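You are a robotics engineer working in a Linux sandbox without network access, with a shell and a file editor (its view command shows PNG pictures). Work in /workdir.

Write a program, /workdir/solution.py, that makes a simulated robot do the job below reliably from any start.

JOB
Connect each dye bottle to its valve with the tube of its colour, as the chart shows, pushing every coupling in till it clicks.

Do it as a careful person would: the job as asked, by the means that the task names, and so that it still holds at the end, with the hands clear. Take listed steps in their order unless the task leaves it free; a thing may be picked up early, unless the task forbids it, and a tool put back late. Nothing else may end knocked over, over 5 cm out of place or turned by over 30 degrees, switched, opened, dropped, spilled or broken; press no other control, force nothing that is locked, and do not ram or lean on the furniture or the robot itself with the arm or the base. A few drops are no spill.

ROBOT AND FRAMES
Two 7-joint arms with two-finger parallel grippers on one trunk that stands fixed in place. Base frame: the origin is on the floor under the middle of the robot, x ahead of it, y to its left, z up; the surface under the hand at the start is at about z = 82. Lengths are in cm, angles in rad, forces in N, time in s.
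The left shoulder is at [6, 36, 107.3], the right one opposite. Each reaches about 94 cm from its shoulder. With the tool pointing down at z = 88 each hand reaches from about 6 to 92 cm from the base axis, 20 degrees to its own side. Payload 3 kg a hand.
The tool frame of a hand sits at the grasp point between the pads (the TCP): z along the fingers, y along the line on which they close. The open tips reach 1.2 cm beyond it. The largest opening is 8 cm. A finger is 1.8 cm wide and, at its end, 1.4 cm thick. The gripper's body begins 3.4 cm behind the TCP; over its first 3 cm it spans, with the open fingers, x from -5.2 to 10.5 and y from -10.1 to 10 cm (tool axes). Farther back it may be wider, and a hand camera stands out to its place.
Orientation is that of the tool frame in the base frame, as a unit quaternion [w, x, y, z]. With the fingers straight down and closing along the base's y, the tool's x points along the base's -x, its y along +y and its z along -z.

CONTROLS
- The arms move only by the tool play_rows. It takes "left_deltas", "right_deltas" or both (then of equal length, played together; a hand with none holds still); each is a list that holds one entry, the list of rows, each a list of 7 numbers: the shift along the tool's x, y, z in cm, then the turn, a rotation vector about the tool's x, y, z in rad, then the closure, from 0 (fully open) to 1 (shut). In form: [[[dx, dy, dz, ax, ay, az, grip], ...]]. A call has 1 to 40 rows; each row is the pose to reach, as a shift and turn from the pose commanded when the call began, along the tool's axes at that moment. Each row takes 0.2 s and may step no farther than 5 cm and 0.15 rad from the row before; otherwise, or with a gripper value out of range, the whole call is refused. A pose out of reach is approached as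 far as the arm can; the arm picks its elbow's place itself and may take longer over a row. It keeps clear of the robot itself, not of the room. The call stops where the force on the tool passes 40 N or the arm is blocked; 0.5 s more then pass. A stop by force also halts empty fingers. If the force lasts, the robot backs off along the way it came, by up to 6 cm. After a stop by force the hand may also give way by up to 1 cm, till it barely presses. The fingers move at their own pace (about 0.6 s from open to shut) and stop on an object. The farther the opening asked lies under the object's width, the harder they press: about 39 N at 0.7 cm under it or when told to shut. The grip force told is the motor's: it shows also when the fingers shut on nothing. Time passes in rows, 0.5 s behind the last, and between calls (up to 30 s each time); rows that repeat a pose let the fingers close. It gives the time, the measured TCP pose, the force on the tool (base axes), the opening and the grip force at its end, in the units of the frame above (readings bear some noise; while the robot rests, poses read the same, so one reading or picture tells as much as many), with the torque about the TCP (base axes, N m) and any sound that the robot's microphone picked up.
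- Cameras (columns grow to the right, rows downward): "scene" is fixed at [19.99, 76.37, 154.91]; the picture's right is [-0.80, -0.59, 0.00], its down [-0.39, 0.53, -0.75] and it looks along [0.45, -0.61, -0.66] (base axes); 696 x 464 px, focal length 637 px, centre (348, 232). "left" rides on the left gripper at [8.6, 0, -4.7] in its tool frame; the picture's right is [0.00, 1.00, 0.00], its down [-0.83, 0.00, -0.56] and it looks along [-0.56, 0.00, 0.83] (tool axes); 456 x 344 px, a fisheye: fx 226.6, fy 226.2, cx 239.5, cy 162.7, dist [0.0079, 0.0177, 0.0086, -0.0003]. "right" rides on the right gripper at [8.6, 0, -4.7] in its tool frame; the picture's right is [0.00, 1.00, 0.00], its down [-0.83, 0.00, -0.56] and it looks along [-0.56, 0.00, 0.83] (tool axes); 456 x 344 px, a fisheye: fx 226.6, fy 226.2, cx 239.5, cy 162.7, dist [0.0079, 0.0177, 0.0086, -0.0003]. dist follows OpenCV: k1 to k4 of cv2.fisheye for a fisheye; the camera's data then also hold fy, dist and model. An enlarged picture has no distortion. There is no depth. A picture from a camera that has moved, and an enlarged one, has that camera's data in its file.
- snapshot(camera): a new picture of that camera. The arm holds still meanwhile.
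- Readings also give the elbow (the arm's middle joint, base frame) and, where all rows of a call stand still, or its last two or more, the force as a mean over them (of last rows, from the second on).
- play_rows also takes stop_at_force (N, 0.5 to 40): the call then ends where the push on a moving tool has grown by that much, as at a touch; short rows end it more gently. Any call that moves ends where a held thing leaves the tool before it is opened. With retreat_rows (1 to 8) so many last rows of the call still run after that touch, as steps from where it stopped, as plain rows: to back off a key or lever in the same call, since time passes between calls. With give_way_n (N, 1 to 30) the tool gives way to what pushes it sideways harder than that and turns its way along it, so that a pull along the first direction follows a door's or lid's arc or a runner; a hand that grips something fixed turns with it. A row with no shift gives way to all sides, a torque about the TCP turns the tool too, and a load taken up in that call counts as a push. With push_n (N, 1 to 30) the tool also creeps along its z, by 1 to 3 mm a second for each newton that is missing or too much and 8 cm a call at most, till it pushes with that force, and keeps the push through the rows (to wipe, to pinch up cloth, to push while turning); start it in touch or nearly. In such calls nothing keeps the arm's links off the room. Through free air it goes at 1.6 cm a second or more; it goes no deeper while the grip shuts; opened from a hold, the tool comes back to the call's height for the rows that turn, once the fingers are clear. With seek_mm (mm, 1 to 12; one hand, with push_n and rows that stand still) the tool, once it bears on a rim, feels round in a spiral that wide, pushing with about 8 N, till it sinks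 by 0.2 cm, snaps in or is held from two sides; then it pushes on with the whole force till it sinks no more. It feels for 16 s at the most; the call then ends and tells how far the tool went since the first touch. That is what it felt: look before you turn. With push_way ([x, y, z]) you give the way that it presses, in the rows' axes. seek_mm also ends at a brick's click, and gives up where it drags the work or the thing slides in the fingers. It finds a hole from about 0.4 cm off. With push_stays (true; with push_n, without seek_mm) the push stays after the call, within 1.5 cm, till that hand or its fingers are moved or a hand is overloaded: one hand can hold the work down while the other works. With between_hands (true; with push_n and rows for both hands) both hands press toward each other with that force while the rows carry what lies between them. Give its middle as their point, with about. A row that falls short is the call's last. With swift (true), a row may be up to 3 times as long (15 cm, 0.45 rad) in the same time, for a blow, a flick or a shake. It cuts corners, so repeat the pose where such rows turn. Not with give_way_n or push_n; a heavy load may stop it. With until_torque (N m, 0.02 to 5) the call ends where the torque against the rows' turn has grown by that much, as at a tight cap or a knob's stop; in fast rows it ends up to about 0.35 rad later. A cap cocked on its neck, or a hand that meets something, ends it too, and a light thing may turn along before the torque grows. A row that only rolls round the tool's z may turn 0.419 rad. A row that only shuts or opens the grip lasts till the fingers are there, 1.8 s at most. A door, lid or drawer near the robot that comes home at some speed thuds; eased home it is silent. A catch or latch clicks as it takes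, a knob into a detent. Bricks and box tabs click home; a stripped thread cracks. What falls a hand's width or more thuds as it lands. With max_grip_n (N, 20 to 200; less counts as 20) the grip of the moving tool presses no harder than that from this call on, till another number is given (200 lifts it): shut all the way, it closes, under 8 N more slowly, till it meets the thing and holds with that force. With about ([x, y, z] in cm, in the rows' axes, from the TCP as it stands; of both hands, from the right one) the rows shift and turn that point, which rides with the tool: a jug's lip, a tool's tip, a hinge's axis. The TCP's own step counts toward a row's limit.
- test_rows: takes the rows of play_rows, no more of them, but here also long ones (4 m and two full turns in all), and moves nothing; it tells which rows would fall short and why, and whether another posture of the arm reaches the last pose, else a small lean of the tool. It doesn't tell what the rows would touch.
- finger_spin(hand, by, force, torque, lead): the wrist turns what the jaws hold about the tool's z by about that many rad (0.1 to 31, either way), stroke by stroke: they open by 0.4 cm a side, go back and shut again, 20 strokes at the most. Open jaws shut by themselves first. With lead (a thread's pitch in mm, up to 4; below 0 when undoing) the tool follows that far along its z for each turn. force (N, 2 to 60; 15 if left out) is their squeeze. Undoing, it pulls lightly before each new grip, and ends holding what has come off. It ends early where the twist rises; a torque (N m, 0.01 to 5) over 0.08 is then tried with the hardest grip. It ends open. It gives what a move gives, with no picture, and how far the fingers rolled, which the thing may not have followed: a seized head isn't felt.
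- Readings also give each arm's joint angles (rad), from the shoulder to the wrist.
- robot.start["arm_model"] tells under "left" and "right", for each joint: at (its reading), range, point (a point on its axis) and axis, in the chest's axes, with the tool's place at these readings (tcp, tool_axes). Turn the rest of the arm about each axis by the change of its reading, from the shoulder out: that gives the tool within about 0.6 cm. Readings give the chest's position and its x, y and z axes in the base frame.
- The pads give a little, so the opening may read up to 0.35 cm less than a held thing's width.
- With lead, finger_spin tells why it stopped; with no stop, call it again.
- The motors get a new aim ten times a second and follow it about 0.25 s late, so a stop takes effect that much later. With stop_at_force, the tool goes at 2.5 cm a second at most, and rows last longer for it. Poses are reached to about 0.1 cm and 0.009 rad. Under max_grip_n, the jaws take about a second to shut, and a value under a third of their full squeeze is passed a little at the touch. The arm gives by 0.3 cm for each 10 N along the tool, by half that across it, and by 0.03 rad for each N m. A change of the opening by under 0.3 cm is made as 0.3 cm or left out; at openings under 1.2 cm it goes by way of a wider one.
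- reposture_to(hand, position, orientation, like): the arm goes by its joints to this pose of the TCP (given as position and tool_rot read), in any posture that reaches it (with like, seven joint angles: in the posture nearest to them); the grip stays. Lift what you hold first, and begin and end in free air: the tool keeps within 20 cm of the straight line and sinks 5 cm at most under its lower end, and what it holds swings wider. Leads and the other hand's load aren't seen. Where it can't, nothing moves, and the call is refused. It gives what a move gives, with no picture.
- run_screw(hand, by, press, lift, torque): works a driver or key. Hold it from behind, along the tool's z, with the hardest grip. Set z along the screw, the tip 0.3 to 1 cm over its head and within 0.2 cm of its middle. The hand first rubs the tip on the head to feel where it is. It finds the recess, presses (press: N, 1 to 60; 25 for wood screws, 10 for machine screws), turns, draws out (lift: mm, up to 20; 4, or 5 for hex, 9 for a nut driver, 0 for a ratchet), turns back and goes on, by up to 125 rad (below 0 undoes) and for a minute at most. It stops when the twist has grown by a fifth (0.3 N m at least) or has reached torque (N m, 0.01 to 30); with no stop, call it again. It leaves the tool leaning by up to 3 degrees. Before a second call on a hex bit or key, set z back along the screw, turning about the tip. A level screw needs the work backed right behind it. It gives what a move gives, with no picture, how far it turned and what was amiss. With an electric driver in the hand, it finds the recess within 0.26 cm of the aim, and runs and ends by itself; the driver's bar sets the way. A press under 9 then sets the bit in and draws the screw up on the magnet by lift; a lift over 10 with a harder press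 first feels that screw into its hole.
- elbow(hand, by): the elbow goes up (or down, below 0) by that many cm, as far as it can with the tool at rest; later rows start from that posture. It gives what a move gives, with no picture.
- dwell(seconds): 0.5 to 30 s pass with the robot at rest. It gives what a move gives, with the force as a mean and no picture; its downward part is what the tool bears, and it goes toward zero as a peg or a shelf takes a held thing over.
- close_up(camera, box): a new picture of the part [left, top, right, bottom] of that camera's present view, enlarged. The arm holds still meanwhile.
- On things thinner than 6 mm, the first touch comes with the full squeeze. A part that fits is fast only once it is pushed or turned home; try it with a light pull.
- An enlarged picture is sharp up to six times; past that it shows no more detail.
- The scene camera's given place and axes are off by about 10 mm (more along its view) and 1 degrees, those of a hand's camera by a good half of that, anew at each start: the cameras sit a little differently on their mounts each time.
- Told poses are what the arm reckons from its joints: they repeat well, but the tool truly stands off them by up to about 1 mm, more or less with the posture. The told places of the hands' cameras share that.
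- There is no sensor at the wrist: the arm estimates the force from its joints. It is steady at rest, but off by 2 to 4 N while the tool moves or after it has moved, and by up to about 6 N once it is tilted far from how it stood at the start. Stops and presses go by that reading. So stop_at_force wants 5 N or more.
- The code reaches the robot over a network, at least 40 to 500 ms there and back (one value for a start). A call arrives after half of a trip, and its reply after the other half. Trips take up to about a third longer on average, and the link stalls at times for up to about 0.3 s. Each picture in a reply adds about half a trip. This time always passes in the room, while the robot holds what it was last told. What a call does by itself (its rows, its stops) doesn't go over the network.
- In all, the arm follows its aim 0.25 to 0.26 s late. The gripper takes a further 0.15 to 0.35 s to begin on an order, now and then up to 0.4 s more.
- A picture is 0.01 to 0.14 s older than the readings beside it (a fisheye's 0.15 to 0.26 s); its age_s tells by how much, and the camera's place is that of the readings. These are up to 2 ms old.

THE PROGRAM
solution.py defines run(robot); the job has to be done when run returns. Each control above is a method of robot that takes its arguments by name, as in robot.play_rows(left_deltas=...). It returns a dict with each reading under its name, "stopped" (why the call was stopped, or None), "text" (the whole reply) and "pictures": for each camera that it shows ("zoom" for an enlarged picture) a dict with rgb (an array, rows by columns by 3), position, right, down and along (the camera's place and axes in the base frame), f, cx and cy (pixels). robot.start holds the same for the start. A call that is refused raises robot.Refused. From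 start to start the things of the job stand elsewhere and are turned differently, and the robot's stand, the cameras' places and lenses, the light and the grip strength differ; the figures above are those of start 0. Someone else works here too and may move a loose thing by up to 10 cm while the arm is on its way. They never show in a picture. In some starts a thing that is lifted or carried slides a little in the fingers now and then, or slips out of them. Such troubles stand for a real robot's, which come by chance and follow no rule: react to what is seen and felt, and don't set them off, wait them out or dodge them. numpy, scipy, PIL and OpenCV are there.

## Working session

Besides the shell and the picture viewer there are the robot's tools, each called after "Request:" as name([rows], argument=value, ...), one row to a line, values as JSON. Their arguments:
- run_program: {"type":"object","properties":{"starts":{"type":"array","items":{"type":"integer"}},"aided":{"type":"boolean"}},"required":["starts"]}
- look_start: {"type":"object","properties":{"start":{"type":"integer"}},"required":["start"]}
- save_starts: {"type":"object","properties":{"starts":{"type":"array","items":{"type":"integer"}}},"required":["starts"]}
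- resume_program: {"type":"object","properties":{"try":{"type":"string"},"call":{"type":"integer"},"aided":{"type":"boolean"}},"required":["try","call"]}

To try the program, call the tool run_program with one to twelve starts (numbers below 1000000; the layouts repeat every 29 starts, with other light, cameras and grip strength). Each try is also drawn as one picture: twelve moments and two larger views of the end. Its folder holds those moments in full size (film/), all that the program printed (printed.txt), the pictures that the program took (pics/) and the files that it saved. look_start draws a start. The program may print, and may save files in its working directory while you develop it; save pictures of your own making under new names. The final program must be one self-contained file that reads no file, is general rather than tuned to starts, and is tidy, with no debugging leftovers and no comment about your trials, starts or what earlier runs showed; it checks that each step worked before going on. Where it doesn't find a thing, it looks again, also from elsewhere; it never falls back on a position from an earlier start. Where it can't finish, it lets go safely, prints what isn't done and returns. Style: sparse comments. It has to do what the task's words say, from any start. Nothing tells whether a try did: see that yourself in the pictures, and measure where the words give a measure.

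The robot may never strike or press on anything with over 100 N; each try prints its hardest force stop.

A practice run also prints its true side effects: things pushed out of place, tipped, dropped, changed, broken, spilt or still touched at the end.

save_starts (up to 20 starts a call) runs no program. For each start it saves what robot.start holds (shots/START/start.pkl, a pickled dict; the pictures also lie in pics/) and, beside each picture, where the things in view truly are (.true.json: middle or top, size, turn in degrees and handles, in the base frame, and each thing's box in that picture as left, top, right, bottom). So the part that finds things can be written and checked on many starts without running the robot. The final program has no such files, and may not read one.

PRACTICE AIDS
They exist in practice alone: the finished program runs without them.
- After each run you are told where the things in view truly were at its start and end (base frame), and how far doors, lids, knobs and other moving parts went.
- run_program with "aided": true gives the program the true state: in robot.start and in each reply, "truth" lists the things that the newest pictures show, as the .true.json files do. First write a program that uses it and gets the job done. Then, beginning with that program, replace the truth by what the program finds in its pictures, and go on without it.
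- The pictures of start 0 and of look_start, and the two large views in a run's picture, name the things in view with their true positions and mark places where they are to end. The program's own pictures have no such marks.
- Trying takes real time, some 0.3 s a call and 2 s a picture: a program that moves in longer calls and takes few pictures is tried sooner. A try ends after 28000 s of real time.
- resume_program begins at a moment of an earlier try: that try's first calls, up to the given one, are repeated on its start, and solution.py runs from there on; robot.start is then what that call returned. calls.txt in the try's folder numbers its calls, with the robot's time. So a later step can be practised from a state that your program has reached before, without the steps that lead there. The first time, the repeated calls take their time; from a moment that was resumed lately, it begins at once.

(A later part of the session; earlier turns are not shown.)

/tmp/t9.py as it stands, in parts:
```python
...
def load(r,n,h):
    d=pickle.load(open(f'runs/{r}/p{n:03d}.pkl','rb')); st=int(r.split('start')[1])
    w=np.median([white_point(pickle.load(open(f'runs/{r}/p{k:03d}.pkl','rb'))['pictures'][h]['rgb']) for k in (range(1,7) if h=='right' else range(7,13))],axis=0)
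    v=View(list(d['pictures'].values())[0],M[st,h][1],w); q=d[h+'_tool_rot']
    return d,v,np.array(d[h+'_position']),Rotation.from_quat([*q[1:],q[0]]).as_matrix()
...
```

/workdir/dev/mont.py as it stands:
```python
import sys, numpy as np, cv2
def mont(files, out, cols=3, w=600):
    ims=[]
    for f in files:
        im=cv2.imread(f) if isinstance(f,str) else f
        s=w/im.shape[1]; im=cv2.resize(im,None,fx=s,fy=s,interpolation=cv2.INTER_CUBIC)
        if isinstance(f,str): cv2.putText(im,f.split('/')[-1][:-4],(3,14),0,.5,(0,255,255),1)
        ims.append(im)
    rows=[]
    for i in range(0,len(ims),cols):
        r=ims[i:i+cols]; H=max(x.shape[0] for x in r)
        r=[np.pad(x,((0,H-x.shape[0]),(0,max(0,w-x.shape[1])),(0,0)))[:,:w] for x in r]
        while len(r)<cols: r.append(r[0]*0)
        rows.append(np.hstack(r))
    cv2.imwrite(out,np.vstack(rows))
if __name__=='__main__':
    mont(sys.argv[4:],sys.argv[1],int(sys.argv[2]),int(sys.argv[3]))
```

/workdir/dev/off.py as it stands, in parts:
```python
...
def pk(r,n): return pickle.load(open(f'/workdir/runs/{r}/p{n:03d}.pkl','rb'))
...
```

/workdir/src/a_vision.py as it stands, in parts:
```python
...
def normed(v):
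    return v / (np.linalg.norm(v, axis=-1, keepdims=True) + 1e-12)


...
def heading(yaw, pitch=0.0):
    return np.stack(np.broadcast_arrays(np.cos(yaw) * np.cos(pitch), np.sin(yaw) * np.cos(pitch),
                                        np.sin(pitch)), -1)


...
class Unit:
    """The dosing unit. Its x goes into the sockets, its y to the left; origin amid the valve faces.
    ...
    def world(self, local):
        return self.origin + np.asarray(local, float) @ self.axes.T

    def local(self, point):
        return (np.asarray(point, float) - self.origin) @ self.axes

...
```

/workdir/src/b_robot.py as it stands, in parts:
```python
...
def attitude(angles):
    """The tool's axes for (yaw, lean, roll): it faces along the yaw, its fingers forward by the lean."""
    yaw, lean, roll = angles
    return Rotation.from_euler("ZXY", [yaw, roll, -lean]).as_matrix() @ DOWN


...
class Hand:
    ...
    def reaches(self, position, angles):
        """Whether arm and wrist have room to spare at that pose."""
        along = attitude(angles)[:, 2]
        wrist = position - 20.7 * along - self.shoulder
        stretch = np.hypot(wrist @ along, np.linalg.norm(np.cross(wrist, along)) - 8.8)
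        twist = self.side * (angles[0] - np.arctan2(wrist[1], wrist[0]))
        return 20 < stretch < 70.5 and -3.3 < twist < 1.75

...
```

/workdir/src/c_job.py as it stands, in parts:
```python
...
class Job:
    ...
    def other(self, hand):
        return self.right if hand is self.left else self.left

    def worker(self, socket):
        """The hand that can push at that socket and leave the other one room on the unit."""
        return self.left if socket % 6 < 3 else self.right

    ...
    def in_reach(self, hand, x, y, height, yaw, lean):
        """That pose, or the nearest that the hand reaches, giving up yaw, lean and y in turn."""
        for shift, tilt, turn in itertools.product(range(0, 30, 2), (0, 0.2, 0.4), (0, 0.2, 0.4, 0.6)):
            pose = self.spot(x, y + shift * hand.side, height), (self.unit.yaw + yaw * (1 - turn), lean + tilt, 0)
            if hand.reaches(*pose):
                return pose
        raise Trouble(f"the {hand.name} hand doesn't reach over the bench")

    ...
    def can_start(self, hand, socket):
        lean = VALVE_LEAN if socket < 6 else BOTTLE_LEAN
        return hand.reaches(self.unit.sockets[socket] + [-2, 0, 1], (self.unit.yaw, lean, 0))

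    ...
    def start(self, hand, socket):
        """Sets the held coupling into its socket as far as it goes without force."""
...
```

View /workdir/runs/021_start0/film.png

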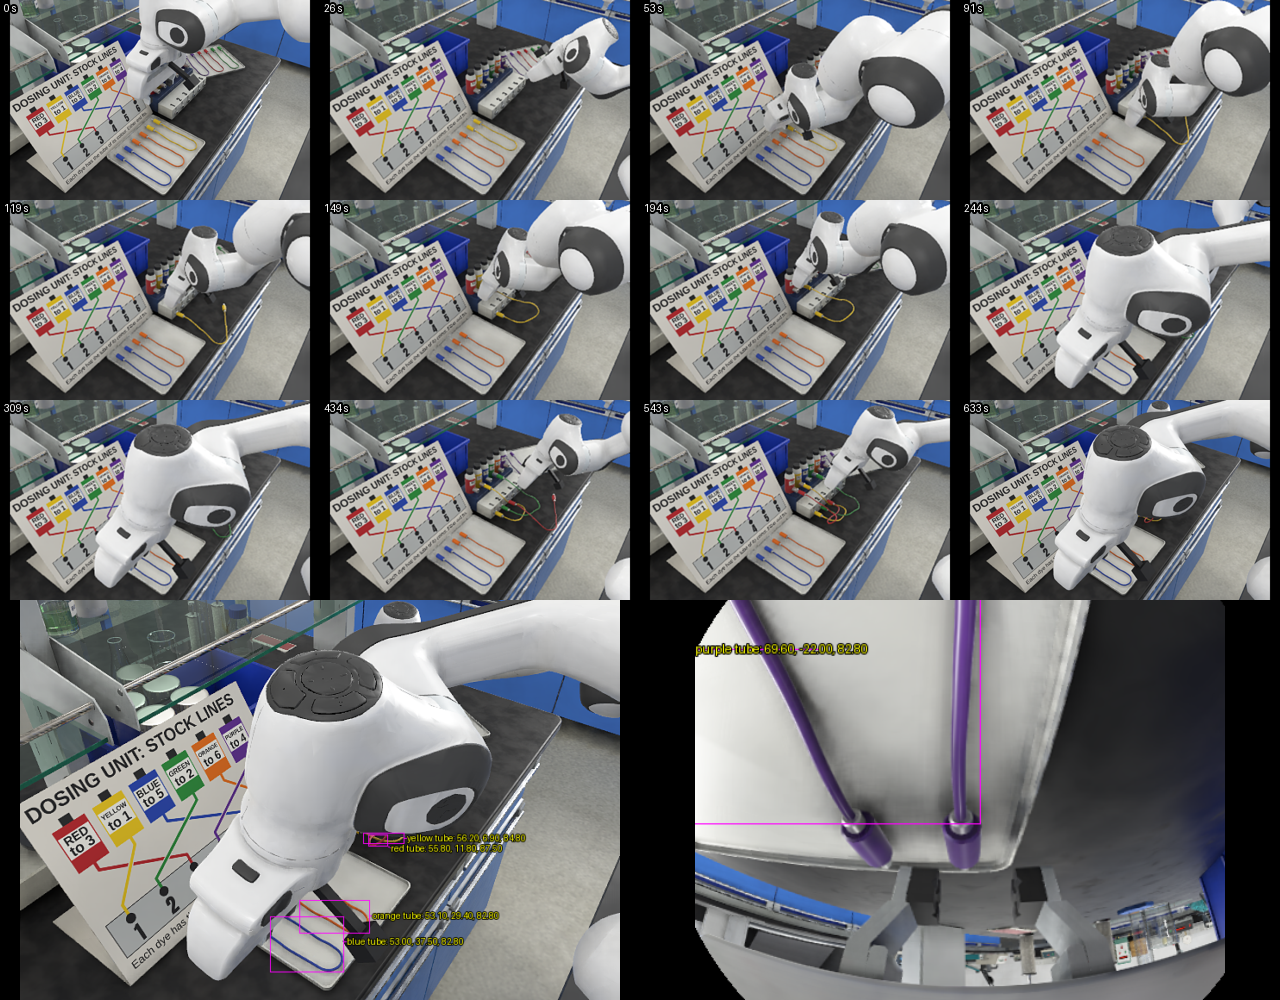

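```bash
cd /workdir && cat > dev/kin.py <<'E'
exec(open('/workdir/dev/off.py').read())
ST=pickle.load(open('/workdir/shots/0/start.pkl','rb'))
class Arm:
    def __init__(s,name):
        m=ST['arm_model'][name]; s.at=np.array(m['at']); s.range=np.array(m['range']); s.P=np.array(m['point'])+[0,0,107.3]; s.A=np.array(m['axis']); s.tcp=np.array(m['tcp'])+[0,0,107.3]; s.R=np.array(m['tool_axes']).T
    def fk(s,q):
        R,t=np.eye(3),np.zeros(3); P=[];A=[]
        for p,a,d in zip(s.P,s.A,q-s.at):
            P.append(R@p+t); A.append(R@a); r=Rotation.from_rotvec(d*A[-1]).as_matrix(); R=r@R; t=r@(t-P[-1])+P[-1]
        return R@s.tcp+t,R@s.R,np.array(P),np.array(A)
    def step(s,q,p,R,n=30,bias=None):
        q=q.copy()
        for _ in range(n):
            t,r,P,A=s.fk(q); e=np.r_[(p-t)/100,Rotation.from_matrix(R@r.T).as_rotvec()]
            J=np.vstack([np.cross(A,(t-P)/100).T,A.T]); Ji=J.T@np.linalg.inv(J@J.T+1e-4*np.eye(6)); d=Ji@e
            if bias is not None: d+=(np.eye(7)-Ji@J)@(bias-q)*.3
            q=np.clip(q+d*min(1,.3/(abs(d).max()+1e-9)),*s.range.T)
            if bias is None and abs(e).max()<1e-4: break
        return q,np.linalg.norm(s.fk(q)[0]-p)
    def path(s,q,p0,a0,p1,a1,n=25,show=False):
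        for k in np.arange(1,n+1)/n:
            q,e=s.step(q,p0+k*(p1-p0),attitude(np.array(a0)+k*(np.array(a1)-a0)),5)
            if show and round(k*n)%5==0: print('   ',q,round(e,1))
        return q,e
ARM={n:Arm(n) for n in('left','right')}
E
cat > /tmp/t24.py <<'E'
exec(open('/workdir/dev/kin.py').read())
d=pk('021_start0',49); q=np.array(d['right_joint angles']); t,R,P,A=ARM['right'].fk(q); print(q,t,d['right_position'],d['right_elbow']); print(P)
a=ARM['right']; q=np.array([.016,-.66,-.195,2.628,-.106,.97,-.101]); p=a.fk(q)[0]; print(p)
print('start13 holder'); q,e=a.path(q,p,(0,.2,0),np.array([49.3,-1.3,98.3]),(np.pi/2,.5,-.55),show=True); q,e=a.path(q,np.array([49.3,-1.3,98.3]),(np.pi/2,.5,-.55),np.array([51.3,2.7,90.1]),(np.pi/2,.5,-.55),show=True)
a=ARM['left']; q=np.array([-.084,-.599,-.269,2.578,-.105,.956,-.271]); p=a.fk(q)[0]
print('start2 holder'); q,e=a.path(q,p,(0,.2,0),np.array([68.8,0,98.3]),(-np.pi/2,.5,.55),show=True); q,e=a.path(q,np.array([68.8,0,98.3]),(-np.pi/2,.5,.55),np.array([70.8,-4,90.2]),(-np.pi/2,.5,.55),show=True)
E
python /tmp/t24.py; grep -h "#31[0-5] " runs/021_start0/log.txt | cut -c1-400; grep "#58[0-5] " runs/021_start2/log.txt | cut -c1-300;  grep "#6[0-9] " runs/021_start13/log.txt | cut -c1-300
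```

```text
[-2.27 -1.    2.17  1.47  0.8   0.93  0.29] [ 79.56 -25.46  90.6 ] [79.53, -25.47, 90.57] [29.9, -18.09, 120.39]
[[  6.   -36.   107.3 ]
 [  6.   -36.   107.3 ]
 [ 23.1  -15.62 124.37]
 [ 29.93 -18.06 120.43]
 [ 67.37 -21.4  109.06]
 [ 67.37 -21.4  109.06]
 [ 77.75 -24.38 100.38]]
[ 44.   -43.07 111.11]
start13 holder
    [ 0.15 -0.66 -0.1   2.73 -0.14  0.79 -0.19] 0.0
    [ 0.28 -0.57 -0.03  2.78 -0.17  0.56 -0.29] 0.0
    [ 0.39 -0.41  0.01  2.79 -0.23  0.28 -0.4 ] 0.0
    [ 0.53 -0.18 -0.02  2.72 -0.26 -0.01 -0.59] 0.0
    [ 2.68 -0.14 -2.04  2.6  -0.06 -0.24 -1.06] 0.0
    [ 2.86 -0.2  -2.22  2.57  0.16 -0.28 -1.25] 3.1
    [ 2.86 -0.31 -2.16  2.52  0.54 -0.33 -1.62] 5.1
    [ 2.86 -0.46 -2.07  2.43  0.84 -0.42 -1.97] 4.5
    [ 2.86 -0.66 -1.98  2.34  0.99 -0.55 -2.23] 2.8
    [ 2.86 -0.77 -1.98  2.29  0.98 -0.58 -2.29] 3.0
start2 holder
    [ 0.07 -0.51 -0.16  2.62 -0.11  0.74 -0.34] 0.0
    [ 0.21 -0.33 -0.09  2.59 -0.12  0.5  -0.44] 0.0
    [ 0.35 -0.1  -0.06  2.48 -0.07  0.26 -0.65] 0.0
    [ 0.38  0.17  0.08  2.27  0.3   0.1  -1.2 ] 0.0
    [ 0.14  0.48  0.44  1.96  0.44  0.05 -1.68] 0.0
    [ 0.17  0.53  0.43  1.93  0.43  0.03 -1.68] 0.0
    [ 0.2   0.58  0.41  1.9   0.42  0.01 -1.67] 0.0
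    [ 0.22  0.63  0.4   1.86  0.42 -0.01 -1.67] 0.0
    [ 0.24  0.68  0.38  1.83  0.41 -0.02 -1.66] 0.0
    [ 0.27  0.73  0.37  1.78  0.4  -0.03 -1.66] 0.0
#312 p49 t629 near purple [79.81, -25.59, 83.04] [0.85, -0.52, 0.07] 0.96
#314 p49 t633    reply r the right forearm leant on something, up to 47 N hardest press of base, trunk or arm so far: 47 N stopped in row 4 (right hand): the arm was blocked (forearm on something outside)
#314 p49 t633 touch right 0 0.0 [-0.55, 0.32, 0.0] 2.92 True [0.32, 0.08, 1.96]
#314 p49 t633 TROUBLE the fingers don't get down to the purple tube blu(3,33,1.1,0) blu(3,37,1.1,0) ora(3,26,1.1,0) ora(3,29,1.1,0)
#581 p82 t1234 width 1.36
#585 p82 t1242 TROUBLE the left hand can't reach [70.8 -4.  90.2] ora(-10,-27,1.3,-62) ora(-2,-11,2.6,-2)
#63 p19 t102 TROUBLE the right hand can't reach [51.3  2.7 90.1] blu(4,38,1.2,-3) blu(4,42,1.2,-3) gre(7,-34,1.2,1) gre(7,-38,1.2,1) ora(4,30,1.2,-3) ora(4,34,1.2,-3) red(7,-26,1.2,1) red(7,-30,1.2,1) yel(-12,-6,0.7,-56) yel(-2,11,2.6,0)
```

```bash
cd /workdir && cat > /tmp/t25.py <<'E'
exec(open('/workdir/dev/kin.py').read())
a=ARM['right']
def cond(q):
    t,r,P,A=a.fk(q); J=np.vstack([np.cross(A,(t-P)/50).T,A.T]); return np.linalg.svd(J)[1][-1]
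def solve(p,ang,s,q0):
    R=attitude(ang)
    def f(q):
        t,r,P,A=a.fk(q); w=normed(P[4]-P[0]); n=normed(np.cross(w,[0,-np.sin(s),np.cos(s)]))
        return np.r_[(t-p),30*Rotation.from_matrix(R@r.T).as_rotvec(),(P[3]-P[0])@n]
    o=least_squares(f,q0,bounds=a.range.T); return o.x,o.cost
for p in ([51,-20,89.4],[51,4,89.4],[60,-8,89.4],[71,-26,89.4],[68,8,89.4]):
  for lean in (.5,):
    print(p,lean)
    for s in (0,.4,.8,1.2):
        best=[]
        for q0 in ([.3,.3,0,2,0,.5,-1],[-.8,.5,1,2,-1,.5,0],[-.8,.5,1,2,1,.5,-2]):
            q,c=solve(np.array(p),(np.pi/2,lean,-.55),s,np.array(q0,float))
            if c<.01 and not any(abs(q-b).max()<.05 for b in best): best.append(q); print('  ',s,q,round(cond(q),3),a.fk(q)[2][3].round())
E
python /tmp/t25.py
```

```text
[51, -20, 89.4] 0.5
   0 [ 0.38  0.08 -0.    2.53  2.05  0.32 -3.31] 0.176 [ 16. -32. 138.]
   0.4 [-0.96  0.46  1.07  2.77 -0.32 -0.4  -1.43] 0.156 [ 22. -46. 134.]
   0.8 [-1.1   0.78  1.45  2.72  0.74 -0.46 -2.44] 0.208 [ 24. -53. 129.]
   0.8 [-1.26  0.86  1.23  2.49 -2.13  0.16  0.05] 0.186 [ 21. -58. 126.]
   1.2 [-1.42  1.23  1.32  2.57 -2.02  0.49 -0.29] 0.237 [ 18. -65. 116.]
[51, 4, 89.4] 0.5
   0 [ 0.66  0.41 -0.    2.41 -0.25 -0.41 -0.79] 0.182 [ 22. -24. 133.]
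   0 [ 0.81  0.41 -0.    2.01  2.56  0.   -3.47] 0.122 [ 20. -21. 133.]
   0.4 [ 0.17  0.49  0.66  2.38  0.48 -0.43 -1.58] 0.193 [ 26. -27. 132.]
   0.4 [-0.12  0.55  0.72  2.09 -2.26  0.11  0.92] 0.149 [ 28. -33. 131.]
   0.8 [-0.11  0.72  1.06  2.28  0.93 -0.58 -2.18] 0.184 [ 30. -31. 128.]
   0.8 [-0.51  0.85  1.13  2.19 -2.11  0.4   0.48] 0.232 [ 32. -42. 126.]
   1.2 [-0.68  1.26  1.35  2.25 -2.15  0.74  0.21] 0.328 [ 35. -49. 115.]
[60, -8, 89.4] 0.5
   0 [ 0.24  0.48 -0.    2.23 -1.07 -0.42 -0.32] 0.097 [ 27. -31. 131.]
   0 [ 0.56  0.37 -0.    2.12  1.94  0.18 -3.04] 0.142 [ 22. -26. 134.]
   0.4 [-0.32  0.55  0.77  2.38  0.05 -0.3  -1.52] 0.232 [ 28. -37. 131.]
   0.4 [-0.38  0.64  0.7   2.   -2.23 -0.08  0.62] 0.12 [ 30. -40. 129.]
   0.8 [-0.5   0.8   1.18  2.22  1.08 -0.42 -2.63] 0.137 [ 31. -41. 127.]
   0.8 [-0.77  0.93  1.1   2.14 -1.93  0.25  0.04] 0.173 [ 31. -50. 123.]
   1.2 [-0.94  1.3   1.31  2.19 -1.99  0.57 -0.18] 0.276 [ 31. -56. 114.]
[71, -26, 89.4] 0.5
   0 [ 0.15  0.46 -0.    2.01  1.43  0.42 -2.85] 0.23 [ 27. -33. 132.]
   0.4 [-0.55  0.6   0.76  2.07  0.93  0.12 -2.6 ] 0.181 [ 28. -43. 130.]
   0.8 [-0.98  0.98  1.02  2.06 -1.    0.15 -1.11] 0.218 [ 28. -56. 121.]
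   1.2 [-1.13  1.31  1.25  2.01 -1.46  0.45 -0.9 ] 0.251 [ 26. -61. 113.]
[68, 8, 89.4] 0.5
   0 [ 0.71  0.72 -0.    1.67  1.19  0.07 -2.17] 0.133 [ 27. -18. 126.]
   0.4 [ 0.07  0.84  0.5   1.68 -1.11  0.04 -0.32] 0.145 [ 34. -30. 123.]
   0.8 [-0.22  1.06  0.92  1.64 -1.57  0.31 -0.16] 0.195 [ 37. -36. 118.]
   1.2 [-0.39  1.37  1.25  1.66 -1.84  0.61 -0.22] 0.271 [ 38. -41. 111.]
```

```bash
cd /workdir && cat > /tmp/t26.py <<'E'
exec(open('/workdir/dev/kin.py').read())
from multiprocessing import Pool
L=pickle.load(open('/tmp/layouts.pkl','rb'))
j=Job(types.SimpleNamespace(start=ST))
def cond(a,q):
    t,r,P,A=a.fk(q); J=np.vstack([np.cross(A,(t-P)/50).T,A.T]); return np.linalg.svd(J)[1][-1]
def nearest(a,p,ang,like):
    q=np.array(like,float); q,_=a.step(q,p,attitude(ang),40,bias=np.array(like,float)); return a.step(q,p,attitude(ang),10)
def seqs(s):
    o,yaw,th=L[s]; u=j.unit=Unit(o,yaw); sp=j.spot; out=[]
    def left_end(c):
        if c=='purple': p,y=left_end('red'); return p+8*heading(y+np.pi/2),y
        e=max([t for (n,_),t in th.items() if n==c+' coupling'],key=lambda t:t['centre'][1]); return np.array(e['centre'])+[0,0,.7],np.radians((e['yaw']+180)%180-90)
    def ins(h,k):
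        x,y,z=u.places[k]; l=.25 if k<6 else .38
        return [j.in_reach(h,-6,y-4.5,12.6+.8*z,0,.35),(u.world([-6.8,y-2.1,9]),(yaw,0,0)),(u.world([x-2,y,z+.7]),(yaw,l,-.1*h.side)),(u.world([x-2,y,z+9]),(yaw,l,0))]
    for c,v,b in (('yellow',0,7),('green',1,9),('red',2,6),('purple',3,11),('blue',4,8),('orange',5,10)):
        h=j.left if c in('yellow','blue','orange') else j.right
        try: p,y=left_end(c)
        except ValueError: continue
        l=u.local(p); bend=np.array([-19,u.places[v,1]]); far,near=(bend+k*heading(-1.05)[:2] for k in(22,14))
        w=[(sp(min(l[0]-3,8),l[1],20),(yaw,0,0)),(p+7*Z,(y,.25,0)),(p,(y,.25,0)),(p+22*Z,(y,.25,0)),j.in_reach(h,-9,l[1],44.5,0,.7),j.in_reach(h,*far,44.5,-1.05,.7),j.in_reach(h,*near,12.7,-1.05,.25)]
        out.append((c,h,w+(ins(h,v) if j.can_start(h,v) else [])))
        h=j.worker(b); p=sp(-12,u.places[v,1]-15,1.5)
        if h.side*p[1]<-23: h=j.other(h)
        for sk in np.arange(0,1.1,.2):
            if h.reaches(p,(yaw-1.05+sk,.38,0)): break
        out.append((c+'B',h,[(sp(-9,u.places[v,1]-15,20),(yaw,0,0)),(p+7*Z,(yaw-1.05+sk,.38,0)),(p,(yaw-1.05+sk,.38,0)),(p+11*Z,(yaw-1.05+sk,.38,0))]+ins(h,b)))
    return out
def run1(arg):
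    s,like=arg; bad=[]; lows=[]
    for name,h,w in seqs(s):
        a=ARM[h.name]; p0=np.array([44,j.unit.origin[1]+50*h.side,111]); a0=(0,.2,0); q,_=nearest(a,p0,a0,like); E=0;C=9;M=9;low=999
        for n,(p,ang) in enumerate(w):
            q,e=a.path(q,p0,a0,p,ang,n=8); p0,a0=p,ang
            m=np.minimum(q-a.range[:,0],a.range[:,1]-q); 
            if e>.3 or m.min()<.03: bad.append(f'{name}{n}:e{e:.1f},j{m.argmin()+1}')
            C=min(C,cond(a,q)); low=min(low,a.fk(q)[2][3][2])
        lows.append(low)
    return s,bad,round(min(lows))
if __name__=='__main__':
  for like in ([0,-.6,0,2.6,0,1,0],[-1.1,.7,1.3,2.5,-.7,1.1,0],[-1.1,1.2,1.4,2.4,-1.2,1.2,0]):
    a=ARM['right']; q,_=nearest(a,np.array([44,-50,111]),(0,.2,0),like); print('REST',q,a.fk(q)[2][3])
    for r in Pool(2).map(run1,[(s,like) for s in (0,2,5,13,14,18,20,9,11,27)]): print(r[0],r[2],' '.join(r[1])[:230])
E
time python /tmp/t26.py
```

```text
REST [-0.12 -0.59 -0.24  2.58 -0.08  0.95 -0.29] [ -5.19 -36.66 137.97]
0 123 greenB1:e0.0,j7 greenB2:e0.0,j7 purpleB1:e0.0,j7 purpleB2:e0.0,j7 orangeB2:e0.0,j7
2 115 greenB2:e0.0,j7 redB2:e0.0,j7
5 127 greenB1:e0.0,j7 greenB2:e0.0,j7 purpleB2:e0.0,j7
13 128 greenB1:e0.0,j7 greenB2:e0.0,j7 purpleB2:e0.0,j7 orangeB2:e0.0,j7
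14 116 greenB2:e0.0,j7 redB2:e0.0,j7 purpleB2:e0.0,j7 blueB2:e0.0,j7 orangeB2:e0.0,j7
18 111 greenB2:e0.0,j7
20 120 green6:e0.0,j7 greenB2:e0.0,j7
9 121 green6:e0.0,j7 greenB1:e0.0,j7 greenB2:e0.0,j7 purpleB2:e0.0,j7 orangeB1:e0.0,j7 orangeB2:e0.0,j7
11 125 orangeB1:e0.0,j4 orangeB3:e0.0,j4
27 121 green6:e0.0,j7 greenB2:e0.0,j7 purpleB2:e0.0,j7 blueB2:e0.0,j7
REST [-2.26  1.17  2.19  2.5  -0.92  1.39  0.38] [ -6.17 -61.28 124.03]
0 119 green5:e0.0,j3 green7:e0.0,j3 green8:e0.1,j3 green9:e0.0,j3 greenB1:e0.0,j7 greenB2:e0.0,j7 red5:e0.0,j3 red8:e0.1,j3 red9:e0.1,j3 purple9:e0.0,j3 purpleB3:e0.0,j7 orangeB1:e0.0,j7 orangeB3:e0.0,j7
2 115 green8:e0.0,j3 green9:e0.5,j3 greenB1:e0.0,j7 greenB2:e0.0,j7 red9:e0.3,j3 redB2:e0.0,j7 purpleB2:e0.0,j7 blueB2:e0.0,j7 orangeB2:e0.0,j7
5 121 yellowB2:e0.2,j3 green5:e0.4,j3 greenB1:e0.0,j7 greenB2:e0.0,j7 greenB3:e0.0,j7 red5:e0.4,j3 redB2:e1.6,j3 purple5:e0.2,j3 purple6:e0.0,j7 purpleB1:e0.0,j7 purpleB2:e0.0,j7 purpleB3:e0.0,j7 orangeB1:e0.0,j7 orangeB2:e0.0,j7 orange
13 120 green5:e0.2,j3 green8:e0.0,j3 red5:e0.2,j3 redB2:e0.4,j3 purple5:e0.0,j3 purpleB1:e0.0,j7 purpleB2:e0.0,j7 purpleB3:e0.0,j7 blueB2:e1.5,j3 orangeB1:e0.0,j7 orangeB2:e0.0,j7 orangeB3:e0.6,j3
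14 120 green5:e1.0,j3 greenB1:e0.0,j7 greenB2:e0.0,j7 greenB3:e0.0,j7 red5:e0.9,j3 redB1:e0.0,j7 redB2:e0.0,j7 purple5:e0.2,j3 purpleB2:e0.0,j7 blueB2:e0.0,j7 orange5:e0.1,j3 orange6:e0.1,j3 orangeB2:e0.0,j7
18 109 green8:e0.1,j3 green9:e0.6,j3 greenB1:e0.0,j7 greenB2:e0.0,j7 red9:e0.8,j3 redB2:e0.0,j7 purple9:e0.0,j3 purpleB2:e0.0,j7 blueB2:e0.0,j7 orangeB2:e0.0,j7
20 115 green8:e0.1,j3 green9:e0.2,j3 greenB1:e0.0,j7 greenB2:e0.0,j7 red8:e0.1,j3 red9:e0.3,j3 purple9:e0.0,j3 purpleB1:e0.0,j7 purpleB2:e0.0,j7 blueB1:e0.0,j7 blueB2:e0.0,j7 orangeB2:e0.0,j7
9 123 green7:e0.0,j3 green8:e0.1,j3 green9:e0.0,j3 greenB1:e0.0,j7 greenB2:e0.0,j7 red8:e0.1,j3 red9:e0.0,j3 purpleB1:e0.0,j7 purpleB2:e0.0,j7 orangeB3:e0.0,j7
11 121 yellowB2:e0.8,j3 green5:e0.8,j3 green6:e0.0,j7 greenB1:e0.0,j7 greenB2:e0.0,j7 red5:e0.8,j3 red6:e0.0,j7 purple5:e0.6,j3 purpleB1:e0.0,j7 purpleB2:e0.0,j7 purpleB3:e0.0,j3 blueB1:e0.0,j7 blueB2:e0.0,j7 orangeB1:e0.0,j7 orangeB2:e0
27 115 green7:e0.0,j3 green8:e0.1,j3 green9:e0.1,j3 greenB1:e0.0,j7 greenB2:e0.0,j7 red8:e0.1,j3 red9:e0.2,j3 purple9:e0.1,j3 purpleB1:e0.0,j7 purpleB2:e0.0,j7 blueB1:e0.0,j7 blueB2:e0.0,j7 orangeB2:e0.0,j7
REST [-2.1   1.39  2.17  2.48 -1.07  1.59  0.49] [ -3.3  -65.56 117.61]
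0 115 greenB1:e0.0,j7 greenB2:e0.0,j7 purpleB1:e0.0,j7 purpleB2:e0.0,j7 orangeB1:e0.0,j7 orangeB2:e0.0,j7
2 112 greenB1:e0.0,j7 greenB2:e0.0,j7 redB1:e0.0,j7 redB2:e0.0,j7 purpleB1:e0.0,j7 purpleB2:e0.0,j7 blueB1:e0.0,j7 blueB2:e0.0,j7 orangeB2:e0.0,j7
5 116 green5:e0.1,j3 greenB1:e0.0,j7 greenB3:e0.0,j7 purple6:e0.0,j7 purpleB1:e0.0,j7 purpleB2:e0.0,j7 purpleB3:e0.0,j7 orangeB1:e0.0,j7 orangeB2:e0.0,j7
13 112 greenB1:e0.0,j7 greenB2:e0.0,j7 purple6:e0.0,j7 purpleB1:e0.0,j7 purpleB2:e0.0,j7 purpleB3:e0.0,j7 orangeB1:e0.0,j7 orangeB2:e0.0,j7 orangeB3:e0.6,j3
14 114 greenB1:e0.0,j7 greenB2:e0.0,j7 greenB3:e0.0,j7 redB1:e0.0,j7 redB2:e0.0,j7 redB3:e0.0,j7 purpleB1:e0.0,j7 blueB1:e0.0,j7 blueB2:e0.0,j7 orangeB2:e0.0,j7
18 97 greenB1:e0.0,j7 greenB2:e0.0,j7 redB1:e0.0,j7 redB2:e0.0,j7 purpleB1:e0.0,j7 purpleB2:e0.0,j7 blue9:e125.5,j2 blue10:e136.3,j1 blueB1:e0.0,j7 blueB2:e0.0,j7 orangeB2:e0.0,j7
20 110 greenB1:e0.0,j7 greenB2:e0.0,j7 purpleB1:e0.0,j7 purpleB2:e0.0,j7 blueB1:e0.0,j7 blueB2:e0.0,j7 orangeB1:e0.0,j7 orangeB2:e0.0,j7
9 114 greenB1:e0.0,j7 greenB2:e0.0,j7 purpleB1:e0.0,j7 purpleB2:e0.0,j7 orangeB1:e0.0,j7 orangeB2:e0.0,j7
11 113 green5:e0.6,j3 green6:e0.0,j7 greenB1:e0.0,j7 greenB2:e0.0,j7 greenB3:e0.0,j7 red5:e0.5,j3 red6:e0.0,j7 purple6:e0.0,j7 purpleB1:e0.0,j7 purpleB2:e0.0,j7 blueB1:e0.0,j7 blueB2:e0.0,j7 orangeB1:e0.0,j7 orangeB2:e0.0,j7
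27 111 greenB1:e0.0,j7 greenB2:e0.0,j7 purpleB1:e0.0,j7 purpleB2:e0.0,j7 blueB1:e0.0,j7 blueB2:e0.0,j7 orangeB1:e0.0,j7 orangeB2:e0.0,j7
real	0m14.163s
user	0m23.123s
sys	0m0.120s
```

```bash
cd /workdir && wc -l src/* && cat mk.sh && cat src/b_robot.py
```

```text
  497 src/a_vision.py
  155 src/b_robot.py
  585 src/c_job.py
   56 src/dbg.py
   21 src/x1.py
   20 src/x2.py
    1 src/x3.py
 1335 total
#!/bin/sh
cd /workdir; cat src/a_vision.py src/b_robot.py src/c_job.py src/dbg.py $1 > solution.py; python -m py_compile solution.py; rm -rf __pycache__; date


DOWN = np.diag([-1.0, 1.0, -1.0])
LEAN = 0.35
SETBACK = 0.3


class Trouble(Exception):
    """A step went wrong in a way that looking again may mend."""


def attitude(angles):
    """The tool's axes for (yaw, lean, roll): it faces along the yaw, its fingers forward by the lean."""
    yaw, lean, roll = angles
    return Rotation.from_euler("ZXY", [yaw, roll, -lean]).as_matrix() @ DOWN


def angles_of(axes, near_yaw):
    yaw, roll, lean = Rotation.from_matrix(axes @ DOWN).as_euler("ZXY") * [1, 1, -1]
    return np.array([near_yaw + wrapped(yaw - near_yaw), lean, roll])


def hand_points(opening):
    """Points on the gripper that could meet something first, in the tool's frame."""
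    body = itertools.product((-2.2, 0, 2.2), np.linspace(-10.2, 10.2, 15), (-3.4, -7, -10.3))
    block = itertools.product((-5.3,), (-2.5, 0, 2.5), (-4.5, -8.3))
    camera = itertools.product((7.4, 11.1), (-2.1, 0, 2.1), (-5.0, -8.5))
    fingers = [(x, side * (opening / 2 + thick), z) for x in (-0.9, 0.9) for side in (-1, 1)
               for thick, z in ((0, 1.2), (1.4, 1.2), (1.5, -0.8), (2.4, -2.4))]
    return np.array([*body, *block, *camera, *fingers])


def tip_depth(lean):
    """How far the fingers' lowest corner lies under the TCP."""
    return 1.2 * np.cos(lean) + 0.9 * abs(np.sin(lean))


def grip_position(middle, radius, angles):
    """Where the TCP stands to hold a round thing with the fingers as low as its underside."""
    yaw, lean, _ = angles
    rise = tip_depth(lean) - radius
    return middle + about_z(yaw) @ Rotation.from_rotvec(angles[2] * X).apply([-SETBACK - rise * np.tan(lean), 0, rise])


class Link:
    """The robot, its latest readings and the sounds heard so far."""

    def __init__(self, robot):
        self.robot, self.readings, self.sounds = robot, dict(robot.start), []

    def call(self, control, **arguments):
        try:
            reply = getattr(self.robot, control)(**arguments)
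        except self.robot.Refused as refusal:
            raise Trouble(f"{control} was refused: {refusal}")
        self.readings.update(reply)
        self.sounds += re.findall("snap|pop", str(reply.get("heard")))
        return reply


class Hand:
    def __init__(self, link, name):
        self.link, self.name, self.side = link, name, 1 if name == "left" else -1
        self.closure, self.yaw, self.held = 0.0, 0.0, None
        self.mount, self.white, self.bench = np.zeros(6), None, BENCH
        self.shoulder = np.array([6, 36 * self.side, 107.3])
        self.first = View(link.readings["pictures"][name]), self.position, self.axes

    @property
    def position(self):
        return np.array(self.link.readings[self.name + "_position"], float)

    @property
    def axes(self):
        w, x, y, z = self.link.readings[self.name + "_tool_rot"]
        return Rotation.from_quat([x, y, z, w]).as_matrix()

    @property
    def angles(self):
        return angles_of(self.axes, self.yaw)

    @property
    def opening(self):
        return float(self.link.readings[self.name + "_gripper_width"])

    def reaches(self, position, angles):
        """Whether arm and wrist have room to spare at that pose."""
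        along = attitude(angles)[:, 2]
        wrist = position - 20.7 * along - self.shoulder
        stretch = np.hypot(wrist @ along, np.linalg.norm(np.cross(wrist, along)) - 8.8)
        twist = self.side * (angles[0] - np.arctan2(wrist[1], wrist[0]))
        return 20 < stretch < 70.5 and -3.3 < twist < 1.75

    def play(self, rows, **options):
        rows = [[*map(float, row), self.closure] for row in rows]
        return self.link.call("play_rows", **{self.name + "_deltas": [rows]}, **options)["stopped"]

    def move(self, position, angles=None, step=4.0, settle=0, opening=None, **options):
        """Goes straight towards a pose; gives the reason if that was stopped."""
        angles = self.angles if angles is None else np.array(angles, float)
        if opening is not None:
            self.closure = float(np.clip(1 - opening / 8, 0, 1))
        for _ in range(5):
            start, start_angles, axes = self.position, self.angles, self.axes
            count = int(max(np.linalg.norm(position - start) / step, np.abs(angles - start_angles).sum() / 0.14)) + 1
            shares = np.arange(1, min(count, 40 - settle) + 1) / count
            shares = shares[shares * np.abs(angles - start_angles).sum() < 2.6]
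            rows = [[*(share * (position - start) @ axes), *Rotation.from_matrix(
                axes.T @ attitude(start_angles + share * (angles - start_angles))).as_rotvec()] for share in shares]
            stopped = self.play(rows + rows[-1:] * settle, **options)
            self.yaw = start_angles[0] + shares[-1] * (angles[0] - start_angles[0])
            if stopped or len(shares) == count:
                return stopped
        return "too far"

    def go(self, position, angles=None, within=0.6, **options):
        """As move, for free air: not getting there is trouble."""
        for _ in range(2):
            stopped = self.move(position, angles, **options)
            if stopped:
                raise Trouble(f"the {self.name} hand was stopped: {stopped}")
            if np.linalg.norm(self.position - position) < within:
                return
        raise Trouble(f"the {self.name} hand can't reach {np.round(position, 1)}")

    def rise(self, level):
        """Goes straight up to that height over the bench, ready to stop should a tube catch."""
        top = np.array([*self.position[:2], self.bench + level])
        if top[2] > self.position[2] + 1:
            self.move(self.position + 0.8 * Z, step=0.4)
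            if stopped := self.move(top, step=2, stop_at_force=8):
                raise Trouble(f"the {self.name} hand can't be lifted: {stopped}")

    def grip(self, opening, lift=0.0):
        self.closure = float(np.clip(1 - opening / 8, 0, 1))
        self.play([[*(lift * Z @ self.axes), 0, 0, 0]] * 4)

    def press(self, way, force, rows, **options):
        return self.play([[0] * 6] * rows, push_n=force, push_way=[*map(float, way @ self.axes)], **options)

    def look(self):
        picture = self.link.call("snapshot", camera=self.name)["pictures"][self.name]
        return View(picture, self.mount, self.white)

    def look_at(self, point, half_width):
        """An enlarged picture that shows that many cm to each side of a point."""
        view, position, axes = self.first
        view.set_mount(self.mount)
        as_at_first = position + axes @ ((point - self.position) @ self.axes)
        half = np.clip(half_width * view.f[0] / np.linalg.norm(as_at_first - view.place), 40, 150)
        size = np.array(view.image.shape[1::-1])
        middle = np.clip(view.project(as_at_first), half, size - half)
        box = [int(round(edge)) for edge in (*(middle - half), *(middle + half))]
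        return View(self.link.call("close_up", camera=self.name, box=box)["pictures"]["zoom"],
                    self.mount, self.white)
```

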